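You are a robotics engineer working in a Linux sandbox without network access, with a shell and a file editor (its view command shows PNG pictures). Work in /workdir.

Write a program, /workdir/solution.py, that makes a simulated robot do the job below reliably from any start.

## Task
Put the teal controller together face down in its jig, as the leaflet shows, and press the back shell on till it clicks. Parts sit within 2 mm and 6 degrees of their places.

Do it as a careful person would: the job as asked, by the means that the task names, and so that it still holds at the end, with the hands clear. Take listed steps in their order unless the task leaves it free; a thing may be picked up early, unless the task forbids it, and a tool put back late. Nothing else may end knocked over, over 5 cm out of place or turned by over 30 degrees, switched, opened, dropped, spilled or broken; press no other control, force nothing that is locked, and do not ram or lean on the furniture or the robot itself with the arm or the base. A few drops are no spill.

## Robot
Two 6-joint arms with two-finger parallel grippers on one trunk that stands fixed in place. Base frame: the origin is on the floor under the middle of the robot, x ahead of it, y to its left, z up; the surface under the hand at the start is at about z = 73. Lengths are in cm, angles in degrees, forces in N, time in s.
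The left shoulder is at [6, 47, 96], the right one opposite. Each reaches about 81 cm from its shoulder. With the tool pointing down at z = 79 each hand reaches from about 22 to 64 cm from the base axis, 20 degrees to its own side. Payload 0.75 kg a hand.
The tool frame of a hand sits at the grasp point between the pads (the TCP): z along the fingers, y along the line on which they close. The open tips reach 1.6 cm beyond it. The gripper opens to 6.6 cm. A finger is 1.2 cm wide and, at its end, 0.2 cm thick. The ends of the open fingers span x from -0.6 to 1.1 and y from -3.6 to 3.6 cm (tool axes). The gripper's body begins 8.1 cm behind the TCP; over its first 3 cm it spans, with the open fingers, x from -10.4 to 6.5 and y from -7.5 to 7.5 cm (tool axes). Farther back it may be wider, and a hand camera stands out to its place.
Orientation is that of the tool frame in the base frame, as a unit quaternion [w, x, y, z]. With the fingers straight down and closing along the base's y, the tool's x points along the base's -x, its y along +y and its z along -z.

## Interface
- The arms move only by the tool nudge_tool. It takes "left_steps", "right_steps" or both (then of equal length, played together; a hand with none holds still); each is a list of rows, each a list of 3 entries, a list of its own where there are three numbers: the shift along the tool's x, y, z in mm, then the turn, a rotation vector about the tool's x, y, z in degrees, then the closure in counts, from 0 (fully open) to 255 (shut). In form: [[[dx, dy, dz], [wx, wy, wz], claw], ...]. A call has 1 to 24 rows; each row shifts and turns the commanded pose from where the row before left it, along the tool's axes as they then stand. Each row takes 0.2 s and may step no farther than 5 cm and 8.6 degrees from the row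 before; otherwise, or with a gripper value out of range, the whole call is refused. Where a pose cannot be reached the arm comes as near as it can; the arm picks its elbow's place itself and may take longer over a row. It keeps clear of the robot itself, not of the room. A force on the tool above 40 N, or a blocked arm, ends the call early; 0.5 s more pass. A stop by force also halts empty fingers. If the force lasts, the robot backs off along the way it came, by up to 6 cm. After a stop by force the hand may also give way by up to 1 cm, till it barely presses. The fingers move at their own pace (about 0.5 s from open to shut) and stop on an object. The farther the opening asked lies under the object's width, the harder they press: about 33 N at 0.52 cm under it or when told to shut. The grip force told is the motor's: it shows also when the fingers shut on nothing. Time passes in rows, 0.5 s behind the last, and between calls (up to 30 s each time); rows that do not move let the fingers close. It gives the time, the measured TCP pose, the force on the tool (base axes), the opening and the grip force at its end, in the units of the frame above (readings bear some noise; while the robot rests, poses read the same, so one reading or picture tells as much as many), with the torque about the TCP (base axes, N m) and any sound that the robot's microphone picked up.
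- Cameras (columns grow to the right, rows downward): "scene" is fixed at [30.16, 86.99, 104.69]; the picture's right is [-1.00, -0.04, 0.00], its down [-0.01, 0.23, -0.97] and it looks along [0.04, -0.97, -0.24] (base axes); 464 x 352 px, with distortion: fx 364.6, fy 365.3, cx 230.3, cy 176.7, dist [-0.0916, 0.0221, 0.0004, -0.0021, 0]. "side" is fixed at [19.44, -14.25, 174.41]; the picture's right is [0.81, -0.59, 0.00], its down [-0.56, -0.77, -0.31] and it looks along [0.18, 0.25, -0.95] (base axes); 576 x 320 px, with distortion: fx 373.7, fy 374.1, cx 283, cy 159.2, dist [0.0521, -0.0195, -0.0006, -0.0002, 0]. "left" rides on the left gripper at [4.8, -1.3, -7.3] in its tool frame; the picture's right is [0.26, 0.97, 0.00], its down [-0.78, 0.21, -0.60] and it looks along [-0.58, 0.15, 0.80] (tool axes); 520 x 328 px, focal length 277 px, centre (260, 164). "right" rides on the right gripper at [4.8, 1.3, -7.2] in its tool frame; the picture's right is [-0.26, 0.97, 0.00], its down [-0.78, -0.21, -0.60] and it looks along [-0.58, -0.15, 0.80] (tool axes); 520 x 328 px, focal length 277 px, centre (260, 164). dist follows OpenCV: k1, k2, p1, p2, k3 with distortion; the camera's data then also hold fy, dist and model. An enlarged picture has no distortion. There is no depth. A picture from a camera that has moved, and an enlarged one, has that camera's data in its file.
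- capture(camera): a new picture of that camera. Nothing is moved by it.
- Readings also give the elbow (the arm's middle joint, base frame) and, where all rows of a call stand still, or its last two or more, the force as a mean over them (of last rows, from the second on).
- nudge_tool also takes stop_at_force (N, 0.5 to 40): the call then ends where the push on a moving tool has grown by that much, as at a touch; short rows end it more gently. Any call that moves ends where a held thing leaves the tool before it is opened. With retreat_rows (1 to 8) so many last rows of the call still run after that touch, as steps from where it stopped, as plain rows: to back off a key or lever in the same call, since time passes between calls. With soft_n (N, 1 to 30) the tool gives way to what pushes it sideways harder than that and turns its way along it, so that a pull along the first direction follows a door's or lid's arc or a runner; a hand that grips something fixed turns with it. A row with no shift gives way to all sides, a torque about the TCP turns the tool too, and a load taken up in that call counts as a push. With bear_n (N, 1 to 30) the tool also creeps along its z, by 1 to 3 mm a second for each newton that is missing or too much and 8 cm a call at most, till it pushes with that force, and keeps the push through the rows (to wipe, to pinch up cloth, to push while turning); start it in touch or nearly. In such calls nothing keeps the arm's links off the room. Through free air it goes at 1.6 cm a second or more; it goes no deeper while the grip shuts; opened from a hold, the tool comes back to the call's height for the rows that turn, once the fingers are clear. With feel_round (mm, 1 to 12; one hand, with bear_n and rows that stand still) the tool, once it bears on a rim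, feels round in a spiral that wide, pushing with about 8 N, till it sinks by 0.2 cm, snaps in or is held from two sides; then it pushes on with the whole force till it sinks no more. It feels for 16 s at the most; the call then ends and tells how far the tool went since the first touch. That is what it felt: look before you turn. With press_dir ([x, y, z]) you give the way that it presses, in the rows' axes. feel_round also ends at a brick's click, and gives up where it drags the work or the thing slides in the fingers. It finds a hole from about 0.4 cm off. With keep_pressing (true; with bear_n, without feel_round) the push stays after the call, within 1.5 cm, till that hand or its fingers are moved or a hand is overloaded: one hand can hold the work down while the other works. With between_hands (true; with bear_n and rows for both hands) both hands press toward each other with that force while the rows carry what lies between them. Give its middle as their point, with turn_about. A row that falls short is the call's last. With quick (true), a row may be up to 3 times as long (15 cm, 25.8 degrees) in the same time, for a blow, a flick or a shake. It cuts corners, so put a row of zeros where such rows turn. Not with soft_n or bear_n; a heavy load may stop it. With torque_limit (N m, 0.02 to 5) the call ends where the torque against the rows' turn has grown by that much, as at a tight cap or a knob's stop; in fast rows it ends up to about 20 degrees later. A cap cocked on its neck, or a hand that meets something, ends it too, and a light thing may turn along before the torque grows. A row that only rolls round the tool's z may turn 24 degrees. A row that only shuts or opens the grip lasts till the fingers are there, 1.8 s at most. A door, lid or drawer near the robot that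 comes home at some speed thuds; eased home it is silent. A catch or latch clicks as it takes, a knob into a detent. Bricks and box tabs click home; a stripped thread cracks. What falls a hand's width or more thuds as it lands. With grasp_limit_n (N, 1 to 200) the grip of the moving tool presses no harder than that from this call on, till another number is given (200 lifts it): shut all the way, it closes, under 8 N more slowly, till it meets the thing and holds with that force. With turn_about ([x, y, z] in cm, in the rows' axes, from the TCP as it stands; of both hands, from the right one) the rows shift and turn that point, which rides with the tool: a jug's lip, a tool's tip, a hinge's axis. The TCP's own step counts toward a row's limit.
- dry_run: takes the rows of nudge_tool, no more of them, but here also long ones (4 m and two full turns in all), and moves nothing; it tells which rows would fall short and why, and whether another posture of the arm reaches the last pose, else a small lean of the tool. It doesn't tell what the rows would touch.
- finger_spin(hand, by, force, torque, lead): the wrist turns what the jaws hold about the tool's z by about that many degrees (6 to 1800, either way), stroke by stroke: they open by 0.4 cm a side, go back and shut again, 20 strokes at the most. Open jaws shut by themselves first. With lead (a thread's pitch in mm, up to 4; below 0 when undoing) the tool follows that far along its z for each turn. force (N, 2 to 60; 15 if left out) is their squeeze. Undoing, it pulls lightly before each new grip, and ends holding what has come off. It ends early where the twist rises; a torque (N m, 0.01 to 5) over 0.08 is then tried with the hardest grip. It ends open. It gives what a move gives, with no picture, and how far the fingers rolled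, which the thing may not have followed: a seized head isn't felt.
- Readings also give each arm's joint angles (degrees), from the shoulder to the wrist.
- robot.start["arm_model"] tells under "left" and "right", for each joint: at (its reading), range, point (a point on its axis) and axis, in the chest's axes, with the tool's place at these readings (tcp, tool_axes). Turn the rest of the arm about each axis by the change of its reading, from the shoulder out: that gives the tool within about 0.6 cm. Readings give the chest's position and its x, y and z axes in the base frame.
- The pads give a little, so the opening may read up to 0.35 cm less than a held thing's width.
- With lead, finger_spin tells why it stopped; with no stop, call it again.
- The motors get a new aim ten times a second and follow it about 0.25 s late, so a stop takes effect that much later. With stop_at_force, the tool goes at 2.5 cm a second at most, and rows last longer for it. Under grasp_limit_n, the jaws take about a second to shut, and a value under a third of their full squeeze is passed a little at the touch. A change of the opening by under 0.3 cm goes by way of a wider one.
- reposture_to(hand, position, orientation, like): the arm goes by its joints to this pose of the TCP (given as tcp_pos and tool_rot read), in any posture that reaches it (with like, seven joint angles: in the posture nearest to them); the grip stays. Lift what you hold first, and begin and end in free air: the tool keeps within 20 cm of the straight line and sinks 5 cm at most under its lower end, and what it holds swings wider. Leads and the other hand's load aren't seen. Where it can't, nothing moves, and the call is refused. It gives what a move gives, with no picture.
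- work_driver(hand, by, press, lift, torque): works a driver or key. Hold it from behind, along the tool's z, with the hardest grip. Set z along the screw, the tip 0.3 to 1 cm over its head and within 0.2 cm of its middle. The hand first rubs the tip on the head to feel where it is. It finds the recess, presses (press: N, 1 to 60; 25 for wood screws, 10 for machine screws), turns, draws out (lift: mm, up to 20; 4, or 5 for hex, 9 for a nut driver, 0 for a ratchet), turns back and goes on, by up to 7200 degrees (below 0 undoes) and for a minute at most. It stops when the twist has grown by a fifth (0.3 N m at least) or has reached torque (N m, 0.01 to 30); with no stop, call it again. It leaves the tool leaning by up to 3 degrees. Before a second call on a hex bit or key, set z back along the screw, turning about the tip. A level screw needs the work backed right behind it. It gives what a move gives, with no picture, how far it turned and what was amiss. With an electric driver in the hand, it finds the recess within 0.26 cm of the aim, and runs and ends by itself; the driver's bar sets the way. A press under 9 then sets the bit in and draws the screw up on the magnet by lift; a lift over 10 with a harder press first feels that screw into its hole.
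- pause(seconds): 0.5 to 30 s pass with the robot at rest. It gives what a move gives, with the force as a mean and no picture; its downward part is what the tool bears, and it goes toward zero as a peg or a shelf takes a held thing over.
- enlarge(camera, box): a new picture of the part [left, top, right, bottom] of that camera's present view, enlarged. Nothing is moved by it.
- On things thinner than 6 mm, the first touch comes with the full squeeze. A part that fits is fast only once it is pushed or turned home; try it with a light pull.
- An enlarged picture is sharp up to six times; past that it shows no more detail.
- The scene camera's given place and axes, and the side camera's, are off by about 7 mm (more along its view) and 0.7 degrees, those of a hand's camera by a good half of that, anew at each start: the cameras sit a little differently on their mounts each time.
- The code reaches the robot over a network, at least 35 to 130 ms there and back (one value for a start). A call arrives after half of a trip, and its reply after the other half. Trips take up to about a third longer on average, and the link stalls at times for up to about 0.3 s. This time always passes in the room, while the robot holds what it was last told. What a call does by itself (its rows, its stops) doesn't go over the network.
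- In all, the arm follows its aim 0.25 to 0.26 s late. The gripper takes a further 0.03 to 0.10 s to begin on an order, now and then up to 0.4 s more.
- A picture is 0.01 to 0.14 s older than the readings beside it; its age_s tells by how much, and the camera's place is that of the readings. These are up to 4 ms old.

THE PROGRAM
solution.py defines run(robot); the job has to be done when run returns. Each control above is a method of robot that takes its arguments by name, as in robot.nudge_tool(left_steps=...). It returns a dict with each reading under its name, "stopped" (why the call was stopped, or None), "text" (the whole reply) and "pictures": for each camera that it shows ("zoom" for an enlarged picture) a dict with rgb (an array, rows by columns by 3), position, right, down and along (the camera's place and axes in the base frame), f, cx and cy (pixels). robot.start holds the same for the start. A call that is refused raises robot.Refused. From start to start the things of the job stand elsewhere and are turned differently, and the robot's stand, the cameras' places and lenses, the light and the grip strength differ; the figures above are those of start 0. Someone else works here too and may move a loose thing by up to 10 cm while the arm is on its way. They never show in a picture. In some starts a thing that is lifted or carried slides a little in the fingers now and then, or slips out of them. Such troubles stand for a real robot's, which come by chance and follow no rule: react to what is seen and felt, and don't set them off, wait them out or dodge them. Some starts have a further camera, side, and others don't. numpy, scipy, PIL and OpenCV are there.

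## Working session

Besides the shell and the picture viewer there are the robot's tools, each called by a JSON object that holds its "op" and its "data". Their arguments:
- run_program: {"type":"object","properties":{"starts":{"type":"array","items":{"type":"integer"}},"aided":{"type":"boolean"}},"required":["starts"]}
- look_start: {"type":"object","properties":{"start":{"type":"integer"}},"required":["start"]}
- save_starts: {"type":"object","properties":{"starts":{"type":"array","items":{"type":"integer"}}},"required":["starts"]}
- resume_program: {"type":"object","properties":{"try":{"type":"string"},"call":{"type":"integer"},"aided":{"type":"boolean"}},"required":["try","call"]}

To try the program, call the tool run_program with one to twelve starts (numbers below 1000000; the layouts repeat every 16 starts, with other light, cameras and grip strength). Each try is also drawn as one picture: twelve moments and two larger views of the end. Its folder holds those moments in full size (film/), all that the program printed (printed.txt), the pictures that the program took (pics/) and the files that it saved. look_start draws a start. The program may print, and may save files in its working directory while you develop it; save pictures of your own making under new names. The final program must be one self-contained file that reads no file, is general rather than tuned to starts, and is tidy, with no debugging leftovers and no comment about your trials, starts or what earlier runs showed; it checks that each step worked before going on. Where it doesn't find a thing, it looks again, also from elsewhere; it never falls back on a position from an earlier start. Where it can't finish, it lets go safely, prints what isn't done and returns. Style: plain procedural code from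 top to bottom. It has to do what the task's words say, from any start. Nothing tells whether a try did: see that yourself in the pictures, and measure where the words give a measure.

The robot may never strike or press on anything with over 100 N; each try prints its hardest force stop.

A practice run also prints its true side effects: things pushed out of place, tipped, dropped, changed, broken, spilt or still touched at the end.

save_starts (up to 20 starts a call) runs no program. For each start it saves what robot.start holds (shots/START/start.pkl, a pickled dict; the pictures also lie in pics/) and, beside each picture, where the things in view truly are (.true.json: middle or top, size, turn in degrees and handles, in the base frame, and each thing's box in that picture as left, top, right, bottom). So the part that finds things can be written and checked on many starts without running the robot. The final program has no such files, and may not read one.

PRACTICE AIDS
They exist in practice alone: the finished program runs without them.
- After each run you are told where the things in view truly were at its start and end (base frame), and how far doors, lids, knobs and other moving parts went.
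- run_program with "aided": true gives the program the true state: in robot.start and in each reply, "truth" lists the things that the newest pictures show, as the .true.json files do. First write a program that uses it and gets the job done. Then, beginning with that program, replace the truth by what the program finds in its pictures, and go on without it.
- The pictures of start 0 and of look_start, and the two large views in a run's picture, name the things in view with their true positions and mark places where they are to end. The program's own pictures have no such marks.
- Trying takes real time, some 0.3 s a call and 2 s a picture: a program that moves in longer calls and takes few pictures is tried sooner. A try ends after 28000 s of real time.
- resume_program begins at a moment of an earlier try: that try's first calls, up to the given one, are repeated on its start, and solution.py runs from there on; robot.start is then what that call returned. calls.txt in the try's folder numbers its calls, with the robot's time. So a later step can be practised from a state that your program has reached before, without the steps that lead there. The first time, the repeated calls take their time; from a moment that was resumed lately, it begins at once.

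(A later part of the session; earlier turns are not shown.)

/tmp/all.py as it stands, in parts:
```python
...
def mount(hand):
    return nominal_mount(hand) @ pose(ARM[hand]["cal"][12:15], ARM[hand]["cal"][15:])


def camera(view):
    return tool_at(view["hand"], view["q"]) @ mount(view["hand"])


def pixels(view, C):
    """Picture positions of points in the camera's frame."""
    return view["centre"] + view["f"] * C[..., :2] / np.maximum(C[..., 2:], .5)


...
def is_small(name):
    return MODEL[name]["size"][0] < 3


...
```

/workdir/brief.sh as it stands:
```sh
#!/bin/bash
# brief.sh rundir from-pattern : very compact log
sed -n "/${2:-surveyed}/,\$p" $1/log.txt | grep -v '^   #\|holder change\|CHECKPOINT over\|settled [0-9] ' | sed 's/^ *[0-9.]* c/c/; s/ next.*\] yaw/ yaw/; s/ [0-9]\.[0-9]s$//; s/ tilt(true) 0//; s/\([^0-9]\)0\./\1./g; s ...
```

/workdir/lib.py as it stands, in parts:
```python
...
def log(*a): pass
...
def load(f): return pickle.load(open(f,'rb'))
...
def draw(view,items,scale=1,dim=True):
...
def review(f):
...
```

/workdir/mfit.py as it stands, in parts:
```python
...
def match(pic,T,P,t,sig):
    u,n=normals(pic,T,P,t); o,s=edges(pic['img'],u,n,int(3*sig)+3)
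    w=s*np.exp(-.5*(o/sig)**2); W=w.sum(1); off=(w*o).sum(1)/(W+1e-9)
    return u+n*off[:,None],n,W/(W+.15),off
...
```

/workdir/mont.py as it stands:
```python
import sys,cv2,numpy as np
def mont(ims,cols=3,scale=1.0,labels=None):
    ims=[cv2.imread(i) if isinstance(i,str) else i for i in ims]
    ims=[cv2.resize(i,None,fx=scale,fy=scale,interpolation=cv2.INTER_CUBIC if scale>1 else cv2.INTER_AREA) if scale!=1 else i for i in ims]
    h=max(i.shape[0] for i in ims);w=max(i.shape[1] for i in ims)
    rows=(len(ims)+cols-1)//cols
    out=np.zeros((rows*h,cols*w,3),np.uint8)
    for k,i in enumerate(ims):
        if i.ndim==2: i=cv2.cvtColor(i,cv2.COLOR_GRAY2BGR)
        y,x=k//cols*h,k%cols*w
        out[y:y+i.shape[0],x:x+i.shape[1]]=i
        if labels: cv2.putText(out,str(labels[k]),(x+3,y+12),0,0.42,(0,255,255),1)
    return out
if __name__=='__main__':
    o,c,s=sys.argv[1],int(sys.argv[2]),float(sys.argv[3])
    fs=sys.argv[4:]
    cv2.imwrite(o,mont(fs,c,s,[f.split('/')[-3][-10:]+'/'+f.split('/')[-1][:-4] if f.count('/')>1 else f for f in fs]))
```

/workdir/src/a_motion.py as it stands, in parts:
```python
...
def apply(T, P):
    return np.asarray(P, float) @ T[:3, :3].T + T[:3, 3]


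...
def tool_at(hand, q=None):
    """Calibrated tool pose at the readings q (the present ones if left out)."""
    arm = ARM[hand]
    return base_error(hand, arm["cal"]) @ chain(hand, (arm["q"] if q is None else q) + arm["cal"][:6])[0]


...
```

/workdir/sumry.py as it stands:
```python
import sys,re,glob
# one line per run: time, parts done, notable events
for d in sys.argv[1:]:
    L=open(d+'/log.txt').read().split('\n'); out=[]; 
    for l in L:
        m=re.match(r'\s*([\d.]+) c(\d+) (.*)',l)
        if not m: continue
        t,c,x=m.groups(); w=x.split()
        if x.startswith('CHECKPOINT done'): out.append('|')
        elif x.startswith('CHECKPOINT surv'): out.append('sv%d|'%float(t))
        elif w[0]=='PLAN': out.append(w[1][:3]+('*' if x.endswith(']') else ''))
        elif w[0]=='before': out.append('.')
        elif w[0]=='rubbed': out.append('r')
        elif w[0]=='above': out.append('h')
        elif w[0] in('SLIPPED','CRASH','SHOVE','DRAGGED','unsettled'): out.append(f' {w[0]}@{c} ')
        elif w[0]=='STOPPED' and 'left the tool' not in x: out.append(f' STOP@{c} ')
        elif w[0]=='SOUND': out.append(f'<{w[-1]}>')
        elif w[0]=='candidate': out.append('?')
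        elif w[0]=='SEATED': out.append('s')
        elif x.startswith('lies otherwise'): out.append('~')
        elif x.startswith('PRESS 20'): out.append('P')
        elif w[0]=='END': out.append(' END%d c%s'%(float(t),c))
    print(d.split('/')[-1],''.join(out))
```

{"op": "run_program", "data": {"starts": [17,18,19,22,26,28,29,30], "aided": true}}

```text
start 17: the program ran to its end; ended at 705 s after 459 calls; force stops 0; side effects: none; picture: runs/030_start17/film.png
truly, at the start (base frame, cm): controller jig middle [57.6, 23.3, 74.5], turned -83.0 degrees; front shell middle [58.8, 44.4, 74.5], turned -95.0 degrees; orange pad button middle [33.7, 29.0, 74.2], turned -47.0 degrees; white pad button middle [32.9, 16.0, 74.2], turned -56.0 degrees; purple pad button middle [48.2, 34.0, 74.2], turned 85.0 degrees; yellow pad button middle [44.1, 34.2, 74.2], turned -111.0 degrees; direction key middle [46.6, 21.6, 74.2], turned 85.0 degrees; rubber key sheet middle [40.5, 21.0, 74.7], turned -94.0 degrees; main board middle [57.5, -0.5, 74.8], turned -97.0 degrees; pouch battery middle [50.0, -13.4, 74.0], turned 87.0 degrees; vibration motor middle [42.7, 9.7, 74.1], turned -14.0 degrees; back shell middle [40.9, -5.8, 74.5], turned 120.0 degrees; project mat middle [48.0, 19.0, 73.7], turned -90.0 degrees; controller leaflet middle [77.4, 27.2, 86.3], turned -93.0 degrees
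truly, at the end (base frame, cm): controller jig middle [57.6, 23.3, 74.5], turned -83.0 degrees; front shell middle [57.6, 23.3, 75.6], turned -82.0 degrees; direction key middle [58.2, 19.3, 74.9], turned 98.0 degrees; rubber key sheet middle [57.6, 23.3, 75.8], turned -82.0 degrees; main board middle [57.6, 23.3, 76.3], turned -82.0 degrees; pouch battery middle [57.1, 27.2, 76.6], turned -82.0 degrees; vibration motor middle [58.2, 19.1, 76.7], turned -82.0 degrees; back shell middle [57.6, 23.3, 76.7], turned 97.0 degrees; project mat middle [48.0, 19.0, 73.7], turned -90.0 degrees
The controller is put together and its back shell has clicked home.

start 18: the program ran to its end; ended at 677 s after 478 calls; force stops 0; side effects: none; picture: runs/030_start18/film.png
truly, at the start (base frame, cm): controller jig middle [56.7, -6.2, 74.5], turned 107.0 degrees; front shell middle [56.6, 15.8, 74.5], turned -176.0 degrees; orange pad button middle [45.8, 22.4, 74.2], turned 78.0 degrees; white pad button middle [51.3, 7.6, 74.2], turned 149.0 degrees; purple pad button middle [44.5, 2.7, 74.2], turned -37.0 degrees; yellow pad button middle [30.1, 9.7, 73.6], turned 91.0 degrees; direction key middle [44.8, 14.2, 74.2], turned 93.0 degrees; rubber key sheet middle [40.5, -9.0, 74.7], turned -94.0 degrees; main board middle [57.5, -30.5, 74.8], turned -97.0 degrees; pouch battery middle [50.2, -20.8, 74.0], turned 85.0 degrees; vibration motor middle [53.0, -44.1, 74.1], turned -168.0 degrees; back shell middle [35.6, -27.7, 74.5], turned 95.0 degrees; project mat middle [48.0, -11.0, 73.7], turned -90.0 degrees
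truly, at the end (base frame, cm): controller jig middle [53.7, -7.5, 74.5], turned 91.0 degrees; front shell middle [53.7, -7.6, 75.6], turned -89.0 degrees; orange pad button middle [53.6, -2.3, 74.9], turned 117.0 degrees; white pad button middle [54.9, -3.6, 74.9], turned 169.0 degrees; purple pad button middle [53.7, -4.8, 74.9], turned -60.0 degrees; yellow pad button middle [30.1, 9.7, 73.6], turned 91.0 degrees; direction key middle [53.7, -11.6, 74.9], turned 1.0 degrees; rubber key sheet middle [40.5, -9.0, 74.7], turned -94.0 degrees; main board middle [57.5, -30.5, 74.8], turned -97.0 degrees; pouch battery middle [50.1, -20.8, 74.0], turned 88.0 degrees; vibration motor middle [53.0, -44.1, 74.1], turned -168.0 degrees; back shell middle [35.6, -27.7, 74.5], turned 95.0 degrees; project mat middle [48.0, -11.0, 73.7], turned -90.0 degrees
Not done: not fitted: yellow, sheet, board, battery, motor, back

start 19: the program ran to its end; ended at 710 s after 476 calls; force stops 0; side effects: none; picture: runs/030_start19/film.png
truly, at the start (base frame, cm): controller jig middle [52.0, -6.0, 74.5], turned -90.0 degrees; front shell middle [57.5, 13.0, 74.5], turned -84.0 degrees; orange pad button middle [35.8, 22.0, 74.2], turned 168.0 degrees; white pad button middle [50.4, 19.7, 74.2], turned -149.0 degrees; purple pad button middle [38.1, 28.6, 74.2], turned 75.0 degrees; yellow pad button middle [36.3, 6.2, 74.2], turned 23.0 degrees; direction key middle [31.6, -8.5, 74.1], turned -84.0 degrees; rubber key sheet middle [40.5, -4.0, 74.7], turned -94.0 degrees; main board middle [57.5, -25.5, 74.8], turned -97.0 degrees; pouch battery middle [60.1, -6.5, 74.0], turned -31.0 degrees; vibration motor middle [36.3, -14.4, 74.1], turned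 -36.0 degrees; back shell middle [49.6, -32.1, 74.5], turned -91.0 degrees; project mat middle [48.0, -6.0, 73.7], turned -90.0 degrees; controller leaflet middle [77.6, -3.4, 86.3], turned -95.0 degrees
truly, at the end (base frame, cm): controller jig middle [52.0, -6.0, 74.5], turned -90.0 degrees; front shell middle [33.2, -44.8, 74.3], turned 19.0 degrees; orange pad button middle [28.2, -46.4, 73.5], turned 141.0 degrees; white pad button middle [28.9, -44.8, 73.6], turned 1.0 degrees; purple pad button middle [30.5, -45.6, 73.6], turned 64.0 degrees; yellow pad button middle [29.8, -47.2, 73.6], turned 78.0 degrees; direction key middle [36.9, -43.5, 73.7], turned -70.0 degrees; rubber key sheet middle [33.1, -44.8, 74.5], turned 19.0 degrees; main board middle [31.6, -31.4, 73.5], turned -4.0 degrees; pouch battery middle [60.1, -6.5, 74.0], turned -31.0 degrees; vibration motor middle [36.3, -14.4, 74.1], turned -36.0 degrees; back shell middle [49.6, -32.1, 74.5], turned -91.0 degrees
Not done: not fitted: board, battery, motor, back

start 22: the program ran to its end; ended at 982 s after 670 calls; force stops 0; side effects: pad back is still touched; picture: runs/030_start22/film.png
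truly, at the start (base frame, cm): controller jig middle [53.0, 7.0, 74.5], turned 91.0 degrees; front shell middle [35.6, 31.0, 74.5], turned -125.0 degrees; orange pad button middle [51.8, 24.9, 74.2], turned -70.0 degrees; white pad button middle [54.5, 29.4, 74.2], turned 55.0 degrees; purple pad button middle [33.8, -1.6, 74.2], turned 34.0 degrees; yellow pad button middle [60.3, -2.4, 74.2], turned 91.0 degrees; direction key middle [47.7, 27.4, 74.2], turned 3.0 degrees; rubber key sheet middle [40.5, 1.0, 74.7], turned -94.0 degrees; main board middle [57.5, -20.5, 74.8], turned -97.0 degrees; pouch battery middle [33.9, -16.7, 74.0], turned 161.0 degrees; vibration motor middle [44.8, -10.4, 74.1], turned 73.0 degrees; back shell middle [36.0, -27.6, 74.5], turned 63.0 degrees; project mat middle [48.0, -1.0, 73.7], turned -90.0 degrees
truly, at the end (base frame, cm): controller jig middle [53.0, 7.0, 74.5], turned 91.0 degrees; front shell middle [53.0, 7.0, 75.6], turned -89.0 degrees; orange pad button middle [53.0, 12.3, 74.9], turned 143.0 degrees; white pad button middle [54.2, 11.0, 74.9], turned -49.0 degrees; purple pad button middle [52.9, 9.7, 74.9], turned 75.0 degrees; yellow pad button middle [51.7, 11.0, 74.9], turned -173.0 degrees; direction key middle [53.1, 3.0, 74.9], turned -89.0 degrees; rubber key sheet middle [53.0, 7.1, 75.8], turned -88.0 degrees; main board middle [52.9, 7.1, 76.3], turned -89.0 degrees; pouch battery middle [52.8, 11.1, 76.6], turned -89.0 degrees; vibration motor middle [53.0, 2.9, 76.7], turned -89.0 degrees; back shell middle [27.4, -39.6, 98.8], turned 1.0 degrees
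Not done: not fitted: back

start 26: the program ran to its end; ended at 638 s after 394 calls; force stops 0; side effects: none; picture: runs/030_start26/film.png
truly, at the start (base frame, cm): controller jig middle [54.8, -7.6, 74.5], turned -80.0 degrees; front shell middle [58.7, 10.7, 74.5], turned -102.0 degrees; orange pad button middle [45.8, -23.0, 74.2], turned 25.0 degrees; white pad button middle [32.3, -0.4, 74.2], turned -69.0 degrees; purple pad button middle [36.1, 19.2, 74.2], turned 28.0 degrees; yellow pad button middle [30.1, -4.1, 73.6], turned -104.0 degrees; direction key middle [46.1, 18.3, 74.2], turned -17.0 degrees; rubber key sheet middle [40.5, -4.0, 74.7], turned -94.0 degrees; main board middle [57.5, -25.5, 74.8], turned -97.0 degrees; pouch battery middle [36.1, 5.7, 74.0], turned 148.0 degrees; vibration motor middle [50.1, -36.9, 74.1], turned -61.0 degrees; back shell middle [39.7, -34.6, 74.5], turned 88.0 degrees; project mat middle [48.0, -6.0, 73.7], turned -90.0 degrees
truly, at the end (base frame, cm): controller jig middle [56.0, -9.2, 74.5], turned -89.0 degrees; front shell middle [56.0, -9.2, 75.6], turned -89.0 degrees; orange pad button middle [55.8, -4.0, 74.9], turned -14.0 degrees; white pad button middle [57.2, -5.2, 74.9], turned -128.0 degrees; purple pad button middle [56.0, -6.5, 75.6], turned -2.0 degrees; yellow pad button middle [30.1, -4.1, 73.6], turned -104.0 degrees; direction key middle [56.1, -13.2, 74.9], turned 1.0 degrees; rubber key sheet middle [40.5, -4.0, 74.7], turned -94.0 degrees; main board middle [57.5, -25.5, 74.8], turned -97.0 degrees; pouch battery middle [36.1, 5.7, 74.0], turned 148.0 degrees; vibration motor middle [50.1, -36.9, 74.1], turned -61.0 degrees; back shell middle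 [39.7, -34.6, 74.5], turned 88.0 degrees
Not done: not fitted: yellow, sheet, board, battery, motor, back

start 28: the program ran to its end; ended at 528 s after 363 calls; force stops 0; side effects: pad front is still touched; picture: runs/030_start28/film.png
truly, at the start (base frame, cm): controller jig middle [46.3, 4.2, 74.5], turned -102.0 degrees; front shell middle [44.8, 25.2, 74.5], turned 101.0 degrees; orange pad button middle [27.8, -11.8, 74.2], turned -142.0 degrees; white pad button middle [37.2, 13.3, 74.2], turned -153.0 degrees; purple pad button middle [52.2, 17.9, 74.2], turned 13.0 degrees; yellow pad button middle [30.2, 17.2, 74.2], turned -177.0 degrees; direction key middle [55.8, 0.2, 74.2], turned -23.0 degrees; rubber key sheet middle [35.5, -4.0, 74.7], turned -94.0 degrees; main board middle [52.5, -25.5, 74.8], turned -97.0 degrees; pouch battery middle [51.3, -35.5, 74.0], turned -118.0 degrees; vibration motor middle [35.2, -15.3, 74.1], turned -108.0 degrees; back shell middle [33.7, -30.0, 74.5], turned -162.0 degrees; project mat middle [43.0, -6.0, 73.7], turned -90.0 degrees
truly, at the end (base frame, cm): controller jig middle [46.3, 4.2, 74.5], turned -102.0 degrees; front shell middle [28.5, 39.8, 98.7], turned -179.0 degrees; orange pad button middle [33.7, 39.9, 98.9], turned 103.0 degrees; white pad button middle [32.5, 38.6, 98.7], turned 31.0 degrees; purple pad button middle [31.3, 39.8, 98.5], turned -2.0 degrees; yellow pad button middle [32.5, 41.1, 98.7], turned 25.0 degrees; direction key middle [24.6, 39.8, 97.3], turned -90.0 degrees; rubber key sheet middle [28.4, 39.8, 98.8], turned -180.0 degrees; main board middle [52.5, -25.5, 74.8], turned -97.0 degrees; pouch battery middle [51.3, -35.5, 74.0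], turned -118.0 degrees; vibration motor middle [35.2, -15.3, 74.1], turned -108.0 degrees; back shell middle [33.7, -30.0, 74.5], turned -162.0 degrees
Not done: not fitted: sheet, board, battery, motor, back

start 29: the program ran to its end; ended at 973 s after 552 calls; force stops 0; side effects: pad front is still touched; picture: runs/030_start29/film.png
truly, at the start (base frame, cm): controller jig middle [52.0, -11.0, 74.5], turned -90.0 degrees; front shell middle [57.5, 8.0, 74.5], turned -84.0 degrees; orange pad button middle [42.0, 12.3, 74.2], turned 21.0 degrees; white pad button middle [32.3, 17.8, 74.2], turned -54.0 degrees; purple pad button middle [32.4, 12.9, 74.2], turned 43.0 degrees; yellow pad button middle [44.3, 17.9, 74.2], turned -122.0 degrees; direction key middle [31.5, 3.4, 74.0], turned -101.0 degrees; rubber key sheet middle [40.5, -9.0, 74.7], turned -94.0 degrees; main board middle [57.5, -30.5, 74.8], turned -97.0 degrees; pouch battery middle [52.5, -40.6, 74.0], turned 158.0 degrees; vibration motor middle [44.7, -42.3, 74.1], turned 116.0 degrees; back shell middle [34.8, -33.6, 74.5], turned 87.0 degrees; project mat middle [48.0, -11.0, 73.7], turned -90.0 degrees
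truly, at the end (base frame, cm): controller jig middle [52.0, -11.0, 74.5], turned -90.0 degrees; front shell middle [28.0, -39.8, 99.0], turned 0.0 degrees; white pad button middle [24.1, -38.7, 97.7], turned 67.0 degrees; purple pad button middle [25.4, -39.9, 97.9], turned -173.0 degrees; direction key middle [32.1, -39.9, 99.0], turned 0.0 degrees; rubber key sheet middle [28.0, -39.9, 99.2], turned 0.0 degrees; main board middle [57.5, -30.5, 74.8], turned -97.0 degrees; pouch battery middle [52.5, -40.6, 74.0], turned 158.0 degrees; vibration motor middle [44.7, -42.3, 74.1], turned 116.0 degrees; back shell middle [34.8, -33.6, 74.5], turned 87.0 degrees; project mat middle [48.0, -11.0, 73.7], turned -90.0 degrees
Not done: not fitted: sheet, board, battery, motor, back

start 30: the program ran to its end; ended at 937 s after 670 calls; force stops 0; side effects: none; picture: runs/030_start30/film.png
truly, at the start (base frame, cm): controller jig middle [52.0, -1.0, 74.5], turned -90.0 degrees; front shell middle [42.8, 31.0, 74.5], turned -172.0 degrees; orange pad button middle [60.0, 26.0, 74.2], turned 94.0 degrees; white pad button middle [32.7, -3.0, 74.2], turned 24.0 degrees; purple pad button middle [41.0, -8.4, 74.2], turned 117.0 degrees; yellow pad button middle [50.0, 21.0, 74.2], turned -77.0 degrees; direction key middle [32.9, 21.5, 74.2], turned -155.0 degrees; rubber key sheet middle [40.5, 1.0, 74.7], turned -94.0 degrees; main board middle [57.5, -20.5, 74.8], turned -97.0 degrees; pouch battery middle [46.5, -17.0, 74.0], turned 20.0 degrees; vibration motor middle [64.4, -25.1, 74.0], turned -38.0 degrees; back shell middle [54.4, -33.3, 74.5], turned 163.0 degrees; project mat middle [48.0, -1.0, 73.7], turned -90.0 degrees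; controller leaflet middle [78.8, -0.2, 86.3], turned -89.0 degrees
truly, at the end (base frame, cm): controller jig middle [51.9, -1.0, 74.5], turned -90.0 degrees; front shell middle [52.0, -1.1, 75.6], turned -90.0 degrees; orange pad button middle [52.0, 4.2, 74.9], turned 61.0 degrees; white pad button middle [53.2, 3.0, 74.9], turned 122.0 degrees; purple pad button middle [52.0, 1.7, 74.9], turned 74.0 degrees; yellow pad button middle [50.7, 2.9, 74.9], turned 43.0 degrees; direction key middle [52.0, -5.1, 74.9], turned -179.0 degrees; rubber key sheet middle [52.0, -1.2, 75.8], turned -89.0 degrees; main board middle [52.0, -1.1, 76.3], turned -90.0 degrees; pouch battery middle [52.0, 2.8, 76.6], turned -91.0 degrees; vibration motor middle [64.4, -25.1, 74.0], turned -38.0 degrees; back shell middle [54.4, -33.3, 74.5], turned 163.0 degrees
Not done: not fitted: motor, back
```

```bash
cd /workdir && python3 sumry.py runs/030_*; echo; ./brief.sh runs/030_start28 "done yellow" 130 | head -40
```

```text
030_start17 sv151|fro.s|key.s|pur.rs|ora.rs|whi.s|yel..s|she.s|boa.s|bat*?bat*bat.rs|mot.rs|bach<snap>s|P END704 c459
030_start18 sv166| DRAGGED@86 fro*fro.s|key*key..................key....s|pur.s|ora.s|whi.s|yel~yel SHOVE@476  END677 c478
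030_start19 sv171|fro*fro..s|key~key~key~key.s|pur.s|ora.s|whi.s|yel.r.rs|she.r.r.r.s|boa.r??????boa?????????<thud> END709 c476
030_start22 sv163|fro.s|key..............s|pur.rs|ora?ora.s|whi.s|yel*yel.rs|she.s|boa*boa.s|bat*bat.s|mot*mot.s|bac* END982 c670
030_start26 sv161|fro SHOVE@67 ?fro* SLIPPED@97 ?fro DRAGGED@141 fro.s|key*key....s|pur*pur.s|ora.r.s|whi.s|yel~yel SHOVE@392  END637 c394
030_start28 sv157|fro.s|key....s|pur.s|ora.rs|whi.s|yel.s|she.????????? END528 c363
030_start29 sv169|fro*fro.s|key~key....s|pur?pur?pur?pur?pur?pur?pur?pur?pur?pur.rs|ora.rs|whi*whi.s|yel*yel.s|she.????????? END973 c552
030_start30 sv170|frofro.s|key*key..................key......s|purpurpur.s|ora.s|whi.rs|yel.rs|she.rs|boa.s|bat*bat.s|mot*~mot SHOVE@668  END937 c670

c266 CHECKPOINT done yellow
c266 PLAN sheet .0 left lean 15 4.4
c270 #71 sheet l r1.5 q .96 s .87 p 1.00 sh .88 yaw .3 z .09
c273 #72 sheet l r.6 q .96 s .87 p 1.00 sh .80 yaw .4 z .11
c278 shut 4.32 13.4 grip error [-.04 . .03 -.57 .78 -.21]
c280 #73 sheet l r.3 q .95 s .86 p 1.00 sh .70 yaw -93.2 tilt 1.0 
c280 held change [-.04 -.02 .05 -.91 .13 .6] o 4.32
c282 #74 sheet l r.3 q .95 s .86 p 1.00 sh .71 yaw -101.3 tilt .6 
c282 held change [-. -. -.01 .09 .07 -.03] o 4.32
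c283 #75 jig l r2.0 q .84 s .83 p .87 sh .37 yaw -100.9 tilt 1.3 
c283 jig change [-.05 .03 -.08 .84 .71 .33]
c288 #76 seat change [.08 -.04 .11 -.28 -.26 -.5] s .82 sh .18
c294 before [.08 -.01 .32]
c295 after [-.07 .13 -.61] [-3.8 4. 1.5]
c296 #77 seat change [-.01 -.02 .04 -.02 -.2 .12] s .83 sh .29
c296 s at [-.05 .13 -.67]
c296 down [-.05 .13 -.67] [-3.8 4. 1.5]
c300 #78 under [-.02 -.08 .3 .03 .56 -.25] s .35 sh .83
c303 #79 under [.29 .16 .49 .06 -.26 -.49] s .29 sh .78
c305 candidate sheet [46.97 16.67 73.6]
c306 #80 sheet l r1.5 q .55 s .46 p 1.00 sh .75 yaw 1.2 tilt(true) 7 z -15.57
c307 #81 sheet l r1.5 q .53 s .44 p 1.00 sh .61 yaw -178.6 tilt(true) 7 z -15.85
c307 candidate sheet [47.19 9.37 74.95]
c308 #82 sheet l r1.5 q .50 s .41 p 1.00 sh .63 yaw -179.2 tilt(true) 7 z -14.30
c309 #83 sheet l r1.5 q .52 s .46 p 1.00 sh .58 yaw -179.4 tilt(true) 7 z -13.51
c309 candidate sheet [47.34 6.18 74.97]
c310 #84 sheet l r1.5 q .47 s .41 p 1.00 sh .42 yaw -178.9 tilt(true) 7 z -14.19
c311 #85 sheet l r1.5 q .41 s .35 p 1.00 sh .79 yaw -178.5 tilt(true) 7 z -12.30
c313 candidate sheet [50.79 8.92 74.23]
c314 #86 sheet l r1.5 q .53 s .44 p 1.00 sh .49 yaw -11.0 tilt(true) 33 z -11.05
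c315 #87 sheet l r1.5 q .56 s .50 p 1.00 sh .46 yaw 170.9 tilt(true) 33 z -10.61
c315 candidate sheet [40.57 5.31 73.6]
c316 #88 sheet l r1.5 q .53 s .44 p 1.00 sh .65 yaw -.6 tilt(true) 33 z -11.26
c317 #89 sheet l r1.5 q .52 s .43 p 1.00 sh .59 yaw .5 tilt(true) 33 z -10.26
c317 candidate sheet [48.87 6.37 74.94]
c318 #90 sheet l r1.5 q .57 s .48 p 1.00 sh .47 yaw 171.2 tilt(true) 33 z -10.16
c319 #91 sheet l r1.5 q .50 s .60 p 1.00 sh .26 yaw 173.5 tilt(true) 33 z -10.00
c349 candidate sheet [21.58 -24.01 73.]
c352 #92 sheet r r1.5 q .35 s .35 p -.31 sh 1.00 yaw 90.9 tilt(true) 11 z -23.98
c353 #93 sheet r r1.5 q .39 s .30 p .70 sh 1.00 yaw -44.5 tilt(true) 11 z -23.80
```

```bash
cd /workdir && ./brief.sh runs/030_start19 "done sheet" 130 | sed -n '2,22p'; echo; ./brief.sh runs/030_start29 "done yellow" 130 | grep -A8 before | head -9;  echo; ./brief.sh runs/030_start22 "done front" 130 | sed -n '2,75p' | grep -v "seat change"
```

```text
c366 PLAN board .6 right lean 25 4.8
c368 #92 board r r1.5 q .93 s .84 p .57 sh .86 yaw .5 z .01
c371 #93 board r r.6 q .90 s .84 p .37 sh .81 yaw .6 z .04
c374 shut 4.73 18.8 grip error [. . -.01 .11 .08 .01]
c376 #94 board r r.3 q .91 s .84 p .47 sh .74 yaw -97.0 tilt 1.1 
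c376 held change [.11 -.03 -.01 -.77 -.05 -.4] o 4.73
c378 #95 board r r.3 q .89 s .83 p .41 sh .74 yaw -89.6 tilt .9 
c378 held change [. -. -.01 .08 .05 -.03] o 4.73
c379 #96 jig r r2.0 q .62 s .83 p .25 sh .21 yaw -89.4 tilt .9 
c379 jig change [-.04 -.11 .18 -.88 .06 .06]
c383 #97 seat change [.02 .05 -.13 .4 -.22 -.32] s .83 sh .18
c389 before [.04 .08 .31]
c390 after [-. -.03 -.08] [-1.1 -.6 1.9]
c391 rubbed [-.05 -.09 -.46] [3.1 1. 1.4]
c392 #98 seat change [. -.03 -.01 .61 -.19 .03] s .81 sh .29
c392 s at [.02 .01 -.48]
c392 down [.02 .01 -.48] [3.1 1. 1.4]
c396 #99 under [.2 -.36 -.07 .23 .71 .31] s .52 sh .85
c398 #100 under [.06 .05 -.01 -.25 -.71 -.23] s .51 sh .91
c400 candidate board [46.81 -1.69 73.6]
c401 #101 board r r1.5 q .64 s .55 p .87 sh .56 yaw -.1 tilt(true) 11 z -16.36

c481 before [.16 .12 .44]
c482 after [-.14 -.1 -.51] [-8.1 -5.6 1.2]
c483 #119 seat change [.02 -.03 .03 .45 -.11 -.06] s .82 sh .27
c483 s at [-.09 -.1 -.53]
c483 down [-.09 -.1 -.53] [-8.1 -5.6 1.2]
c487 #120 under [. -.14 .29 -.62 .07 .26] s .33 sh .72
c490 #121 under [-. .15 .35 -.55 1.18 -.6] s .31 sh .76
c492 candidate sheet [52.77 -15.58 74.95]
c493 #122 sheet r r1.5 q .41 s .32 p 1.00 sh .89 yaw -1.5 tilt(true) 9 z -12.91

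c101 PLAN key 2.3 left lean -25 2.9
c103 #22 key l r1.5 q .88 s .79 p 1.00 sh .95 yaw -1.0 z .19
c106 #23 key l r.6 q .87 s .78 p 1.00 sh 1.00 yaw -.9 z .19
c109 shut 2.8 22.4 grip error [.06 .03 -.01 .2 .3 -27.66]
c111 #24 key l r.3 q .86 s .77 p 1.00 sh .78 yaw 1.7 tilt 1.2 
c111 held change [-.07 -.08 .14 -.28 1.33 -.29] o 2.8
c114 #25 key l r.3 q .87 s .78 p 1.00 sh .78 yaw -88.0 tilt 1.1 
c114 held change [. .01 -.01 .11 .13 .88] o 2.8
c115 #26 jig l r2.0 q .94 s .85 p .83 sh .49 yaw -89.2 tilt .4 
c115 jig change [. -.01 .04 -.46 -.14 -.26]
c120 before [.1 -.04 .34]
c121 after [.12 -.05 .14] [-6.1 6.7 5.1]
c126 before [.08 -.13 .35]
c127 after [-.05 -.04 -.02] [-9. 8.6 7.]
c131 before [.13 -.06 .38]
c132 after [.1 -.03 .13] [-4. 4.3 6.6]
c137 before [.05 -.11 .38]
c138 after [-.06 -.02 .02] [-2.9 3.9 6.8]
c141 before [-. . .25]
c142 after [-.08 -.01 .03] [-8.1 8.4 6.4]
c155 settled 11 [1.09 -.7 .24 -.64 -.4 -.19]
c155 before [.03 -.05 .27]
c156 after [.08 -.12 .09] [-9. 8.8 6.6]
c160 #33 key l r.3 q .84 s .75 p 1.00 sh .78 yaw -89.0 tilt .4 
c160 held change [-.01 -.01 .01 -.09 .11 -.29] o 2.8
c161 #34 jig l r2.0 q .94 s .85 p 1.00 sh .45 yaw -88.4 tilt .1 
c161 jig change [-.01 -.02 -.04 .2 .06 .02]
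c166 before [.04 -.06 .27]
c167 after [.07 -.11 .12] [-5.1 4.8 5.9]
c172 before [.08 -.09 .41]
c173 after [.13 -.13 .11] [-8.7 8.6 5.3]
c181 before [.09 . .26]
c182 after [.05 -.01 .11] [-4.9 5.2 6.3]
c188 before [-.05 -.04 .31]
c189 after [-.03 . .08] [-4.8 5.2 6.1]
c192 before [.02 -.01 .26]
c193 after [.03 . .1] [-2.2 2. 4.1]
c196 before [.03 -.14 .32]
c197 after [-. -.12 .1] [-7.1 8.1 5.7]
c201 #41 key l r.3 q .86 s .77 p 1.00 sh .77 yaw -88.5 tilt .5 
c201 held change [. .01 . .16 -.16 -.17] o 2.8
c202 #42 jig l r2.0 q .94 s .85 p 1.00 sh .46 yaw -88.5 tilt .1 
c202 jig change [-.01 .03 -.06 .33 -.17 -.19]
c212 before [.1 -.11 .36]
c213 after [.09 -.05 .11] [-3.5 3.4 7.1]
c220 before [.08 -.04 .3]
c221 after [-.13 .03 -.28] [-1.8 .2 2.7]
c222 s at [-.1 .06 -.29]
c223 down [-.1 .08 -.4] [-5.3 5.4 3.]
c227 #46 under [-.09 .02 . -.21 -.05 -.49] s .83 sh .87
c228 #47 key l r.4 q .94 s .85 p 1.00 sh .73 yaw 1.5 z .18
c228 SEATED key [.02 -.01 . .42 .2 1.61] .11 [74.3, 75.5] 0
c228 CHECKPOINT done key
c228 PLAN purple .5 left lean 10 1.4
c231 #48 purple l r1.5 q .92 s .83 p 1.00 sh 1.00 yaw .0 z .06
c234 #49 purple l r.6 q .91 s .82 p 1.00 sh 1.00 yaw .0 z .08
c239 shut 1.26 22.4 grip error [.01 . -.04 .74 -.04 .64]
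c241 #50 purple l r.3 q .92 s .83 p 1.00 sh .59 yaw 70.6 tilt 1.2 
c241 held change [-.06 .01 .14 -.49 -.98 -4.76] o 1.26
```

```bash
cd /workdir && cat > an1.py <<'E'
from lib import *
import re
num=lambda s:np.array([float(x) for x in re.findall(r'-?\d+\.?\d*(?:e-?\d+)?',s)])
for d in sys.argv[1:]:
    L=open(d+'/log.txt').read().split('\n'); name=None
    for l in L:
        m=re.match(r'\s*([\d.]+) c(\d+) (.*)',l)
        if not m: continue
        x=m.group(3)
        if x.startswith('PLAN'): name=x.split()[1]; lean=x.split()[5]; hc=None; contacts=[]; pre=None
        if x.startswith('see#'): last=int(x.split()[0][4:])
        if x.startswith('held change') and hc is None:
            D=load(f'{d}/o/{last:03d}.pkl'); h=D['view']['hand']; ARM[h]=dict(cal=D['cal'][h]); held=D['held'][h][1]
            c=num(x.split('opening')[0])[:3]; ray=apply(inv(held),mount(h)[:3,3])-[0,0,MODEL[name]['face']]; ray/=norm(ray)
            hc=(c@ray,norm(c-ray*(c@ray)))
        if x.startswith('after'):
            o=num(x)[:3]
            if o[2]>-.15: contacts.append(o[2])
        if x.startswith('seen at') and name:
            D=load(f'{d}/o/{last:03d}.pkl'); h=D['view']['hand']; ARM[h]=dict(cal=D['cal'][h]); held=D['held'][h][1]
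            T=tool_at(h,D['view']['q']); ray=(T@mount(h))[:3,3]-(T@held)[:3,3]; u=ray[:2]/norm(ray[:2]); o=num(x)
            if is_small(name): print(d[-7:],name[:3],h[0],'lean',lean,'tan %.2f'%(norm(ray[:2])/ray[2]),'heldchg along %.2f perp %.2f'%hc,'| in hole: toward cam %.2f side %.2f z %.2f'%(o[:2]@u,o[0]*u[1]-o[1]*u[0],o[2]),'contacts',len(contacts),'%.2f'%np.median(contacts) if contacts else '')
E
python3 an1.py runs/030_* | sort -k2,2 -s
```

```text
start17 bat l lean 15 tan 0.25 heldchg along 0.06 perp 0.02 | in hole: toward cam -0.04 side -0.01 z -0.38 contacts 1 -0.09
start22 bat l lean 20 tan 0.15 heldchg along 0.05 perp 0.10 | in hole: toward cam -0.04 side 0.01 z -0.21 contacts 0 
start30 bat l lean 30 tan 0.11 heldchg along 0.05 perp 0.10 | in hole: toward cam -0.05 side -0.04 z -0.37 contacts 0 
start17 key l lean -10 tan 0.75 heldchg along 0.23 perp 0.01 | in hole: toward cam 0.12 side -0.07 z -0.28 contacts 0 
start18 key r lean -10 tan 0.76 heldchg along 0.13 perp 0.09 | in hole: toward cam 0.14 side -0.04 z -0.21 contacts 3 0.13
start19 key r lean -20 tan 0.80 heldchg along 0.11 perp 0.20 | in hole: toward cam 0.19 side 0.03 z -0.44 contacts 0 
start22 key l lean -25 tan 1.06 heldchg along 0.17 perp 0.06 | in hole: toward cam 0.12 side 0.02 z -0.29 contacts 13 0.10
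start26 key r lean -10 tan 0.67 heldchg along 0.06 perp 0.01 | in hole: toward cam 0.19 side -0.02 z -0.17 contacts 3 0.15
start29 key r lean -5 tan 0.60 heldchg along 0.07 perp 0.04 | in hole: toward cam 0.13 side -0.06 z -0.34 contacts 3 0.13
start30 key r lean -15 tan 0.76 heldchg along 0.09 perp 0.02 | in hole: toward cam 0.06 side 0.00 z -0.28 contacts 5 0.09
start17 mot l lean 15 tan 0.17 heldchg along -0.06 perp 0.10 | in hole: toward cam -0.06 side 0.08 z -0.28 contacts 1 0.04
start22 mot l lean 35 tan 0.19 heldchg along -0.01 perp 0.04 | in hole: toward cam 0.01 side -0.02 z -0.26 contacts 0 
start17 ora l lean -0 tan 0.46 heldchg along -0.02 perp 0.12 | in hole: toward cam -0.02 side 0.03 z -0.30 contacts 1 -0.08
start18 ora l lean 40 tan 0.18 heldchg along 0.04 perp 0.09 | in hole: toward cam -0.05 side -0.07 z -0.30 contacts 0 
start19 ora l lean 25 tan 0.08 heldchg along 0.08 perp 0.04 | in hole: toward cam -0.03 side -0.07 z -0.30 contacts 0 
start22 ora l lean 10 tan 0.28 heldchg along -0.10 perp 0.11 | in hole: toward cam -0.08 side -0.01 z -0.34 contacts 0 
start26 ora r lean 25 tan 0.13 heldchg along 0.13 perp 0.07 | in hole: toward cam -0.02 side 0.04 z -0.40 contacts 1 0.11
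start28 ora l lean 20 tan 0.17 heldchg along 0.06 perp 0.04 | in hole: toward cam -0.06 side -0.03 z -0.33 contacts 1 -0.11
start29 ora r lean 40 tan 0.24 heldchg along 0.09 perp 0.19 | in hole: toward cam -0.03 side 0.00 z -0.27 contacts 1 0.05
start30 ora l lean 20 tan 0.14 heldchg along -0.07 perp 0.07 | in hole: toward cam -0.07 side 0.10 z -0.41 contacts 0 
start17 pur l lean -0 tan 0.48 heldchg along -0.05 perp 0.04 | in hole: toward cam -0.00 side -0.04 z -0.19 contacts 1 -0.14
start18 pur r lean 25 tan 0.15 heldchg along 0.03 perp 0.15 | in hole: toward cam 0.00 side 0.01 z -0.28 contacts 0 
start19 pur l lean 30 tan 0.11 heldchg along 0.08 perp 0.02 | in hole: toward cam 0.00 side -0.05 z -0.34 contacts 0 
start22 pur l lean 10 tan 0.29 heldchg along 0.15 perp 0.03 | in hole: toward cam -0.08 side -0.01 z -0.42 contacts 1 -0.14
start26 pur r lean -25 tan 1.00 heldchg along -0.16 perp 0.15 | in hole: toward cam 0.04 side -0.08 z -0.16 contacts 0 
start28 pur l lean 5 tan 0.42 heldchg along -0.04 perp 0.06 | in hole: toward cam -0.12 side -0.02 z -0.58 contacts 0 
start29 pur r lean 30 tan 0.11 heldchg along 0.05 perp 0.06 | in hole: toward cam -0.05 side 0.03 z -0.46 contacts 0 
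start30 pur l lean 25 tan 0.09 heldchg along -0.01 perp 0.05 | in hole: toward cam -0.08 side 0.03 z -0.38 contacts 0 
start17 whi l lean -0 tan 0.44 heldchg along -0.01 perp 0.12 | in hole: toward cam -0.11 side -0.02 z -0.52 contacts 0 
start18 whi l lean 45 tan 0.25 heldchg along 0.05 perp 0.06 | in hole: toward cam 0.04 side -0.02 z -0.21 contacts 0 
start19 whi l lean 30 tan 0.09 heldchg along 0.10 perp 0.04 | in hole: toward cam 0.02 side -0.03 z -0.20 contacts 0 
start22 whi l lean 10 tan 0.28 heldchg along -0.08 perp 0.06 | in hole: toward cam -0.07 side -0.05 z -0.44 contacts 0 
start26 whi r lean 25 tan 0.11 heldchg along 0.10 perp 0.04 | in hole: toward cam -0.02 side 0.05 z -0.41 contacts 0 
start28 whi l lean 5 tan 0.40 heldchg along -0.14 perp 0.10 | in hole: toward cam -0.10 side -0.05 z -0.41 contacts 0 
start29 whi r lean 20 tan 0.20 heldchg along 0.09 perp 0.03 | in hole: toward cam 0.03 side 0.05 z -0.46 contacts 0 
start30 whi l lean 25 tan 0.09 heldchg along 0.05 perp 0.04 | in hole: toward cam -0.05 side -0.03 z -0.36 contacts 1 -0.05
start17 yel l lean -0 tan 0.45 heldchg along -0.04 perp 0.11 | in hole: toward cam 0.00 side 0.00 z -0.12 contacts 0 
start17 yel l lean -0 tan 0.47 heldchg along -0.04 perp 0.11 | in hole: toward cam -0.11 side -0.04 z -0.50 contacts 0 
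start19 yel r lean 25 tan 0.12 heldchg along -0.01 perp 0.21 | in hole: toward cam -0.05 side -0.03 z -0.57 contacts 2 0.01
start22 yel l lean 5 tan 0.35 heldchg along 0.01 perp 0.09 | in hole: toward cam -0.04 side -0.06 z -0.24 contacts 1 -0.01
start28 yel l lean -0 tan 0.48 heldchg along -0.12 perp 0.06 | in hole: toward cam -0.09 side -0.07 z -0.40 contacts 0 
start29 yel r lean 10 tan 0.24 heldchg along -0.01 perp 0.07 | in hole: toward cam -0.07 side 0.06 z -0.24 contacts 0 
start30 yel l lean 20 tan 0.03 heldchg along -0.02 perp 0.02 | in hole: toward cam 0.03 side -0.07 z -0.48 contacts 1 0.00
```

```bash
cd /workdir && cat > t6.py <<'E'
from lib import *
ims=[]
for f in ('runs/030_start22/o/023.pkl','runs/030_start22/o/025.pkl'):
    d,v=review(f); T=inv(camera(v))@d['found'][0]['pose']
    u=pixels(v,apply(T,[0,0,.6])); v['image']=255*(np.clip(v['image'],0,255)/255)**.5
    im=draw(v,[('key',T,(0,255,255))],3,False); c=(u*3).astype(int); r=int(v['f']/norm(T[:3,3])*2*3)
    im=im[max(c[1]-r,0):c[1]+r,max(c[0]-r,0):c[0]+r]; ims.append(cv2.resize(im,(640,int(640*im.shape[0]/im.shape[1]))))
h=max(i.shape[0] for i in ims); cv2.imwrite('v/a.png',np.hstack([cv2.copyMakeBorder(i,0,h-i.shape[0],0,0,0) for i in ims]))
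E
python3 t6.py; grep -h -A3 '"direction key"' shots/0/pics/*left*.true.json | head -5; python3 -c "
import json,glob
print([t for t in json.load(open(glob.glob('shots/0/pics/*side*.true.json')[0]))['things'] if 'key' in t['name'] or 'purple' in t['name']])"
```

```text
{"time_s": 0.0, "things": [{"name": "controller jig", "centre": [47.0, 4.0, 74.5], "size": [17.6, 9.2, 1.9], "yaw": -90.0, "tilt": 0, "foot_top_z": [73.6, 75.5], "box": [35, 6, 208, 111]}, {"name": "front shell", "centre": [44.4, 31.7, 74.5], "size": [14.0, 5.8, 1.9], "yaw": 12.0, "tilt": 0, "foot_top_z": [73.6, 75.5], "box": [327, 26, 392, 135]}, {"name": "orange pad button", "centre": [35.9, -4.3, 74.2], "size": [1.4, 1.4, 1.2], "yaw": -67.0, "tilt": 0, "foot_top_z": [73.6, 74.8]}, {"name": "white pad button", "centre": [31.4, 29.3, 74.2], "size": [1.4, 1.4, 1.2], "yaw": 97.0, "tilt": 0, "foot_top_z": [73.6, 74.8]}, {"name": "purple pad button", "centre": [28.7, -2.8, 74.2], "size": [1.4, 1.4, 1.2], "yaw": 150.0, "tilt": 0, "foot_top_z": [73.6, 74.8]}, {"name": "yellow pad button", "centre": [34.7, 34.8, 74.2], "size": [1.4, 1.4, 1.2], "yaw": -3.0, "tilt": 0, "foot_top_z": [73.6, 74.8], "box": [413, 1, 431, 16]}, {"name": "direction key", "centre": [29.8, 6.6, 74.2], "size": [2.9, 2.9, 1.2], "yaw": 160.0, "tilt": 0, "foot_top_z": [73.6, 74.8]}, {"name": "rubber key sheet", "centre": [35.5, 6.0, 74.7], "size": [12.0, 4.4, 0.4], "yaw": -94.0, "tilt": 0, "foot_top_z": [74.5, 74.9]}, {"name": "main board", "centre": [52.5, -15.5, 74.8], "size": [12.6, 4.8, 0.5], "yaw": -97.0, "tilt": 0, "foot_top_z": [74.5, 75.0], "box": [0, 76, 19, 110]}, {"name": "pouch battery", "centre": [47.5, -29.1, 74.0], "size": [3.6, 2.6, 0.8], "yaw": 110.0, "tilt": 0, "foot_top_z": [73.6, 74.4]}, {"name": "vibration motor", "centre":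 [42.6, -21.5, 74.1], "size": [2.6, 1.4, 1.0], "yaw": 112.0, "tilt": 0, "foot_top_z": [73.6, 74.6]}, {"name": "back shell", "centre": [31.0, -19.7, 74.5], "size": [14.0, 5.8, 1.7], "yaw": -66.0, "tilt": 0, "foot_top_z": [73.6, 75.3]}, {"name": "project mat", "centre": [43.0, 4.0, 73.7], "size": [72.0, 32.0, 1.5], "yaw": -90.0, "tilt": 0, "foot_top_z": [73.0, 74.5], "box": [0, 0, 469, 173]}, {"name": "controller leaflet", "centre": [71.7, 10.6, 86.3], "size": [42.0, 19.3, 26.5], "yaw": -93.0, "tilt": 0, "foot_top_z": [73.0, 99.5], "box": [6, 163, 311, 328]}]}
[{'name': 'purple pad button', 'centre': [28.7, -2.8, 74.2], 'size': [1.4, 1.4, 1.2], 'yaw': 150.0, 'tilt': 0, 'foot_top_z': [73.6, 74.8], 'box': [284, 219, 289, 223]}, {'name': 'direction key', 'centre': [29.8, 6.6, 74.2], 'size': [2.9, 2.9, 1.2], 'yaw': 160.0, 'tilt': 0, 'foot_top_z': [73.6, 74.8], 'box': [264, 186, 275, 196]}, {'name': 'rubber key sheet', 'centre': [35.5, 6.0, 74.7], 'size': [12.0, 4.4, 0.4], 'yaw': -94.0, 'tilt': 0, 'foot_top_z': [74.5, 74.9], 'box': [272, 161, 303, 201]}]
```

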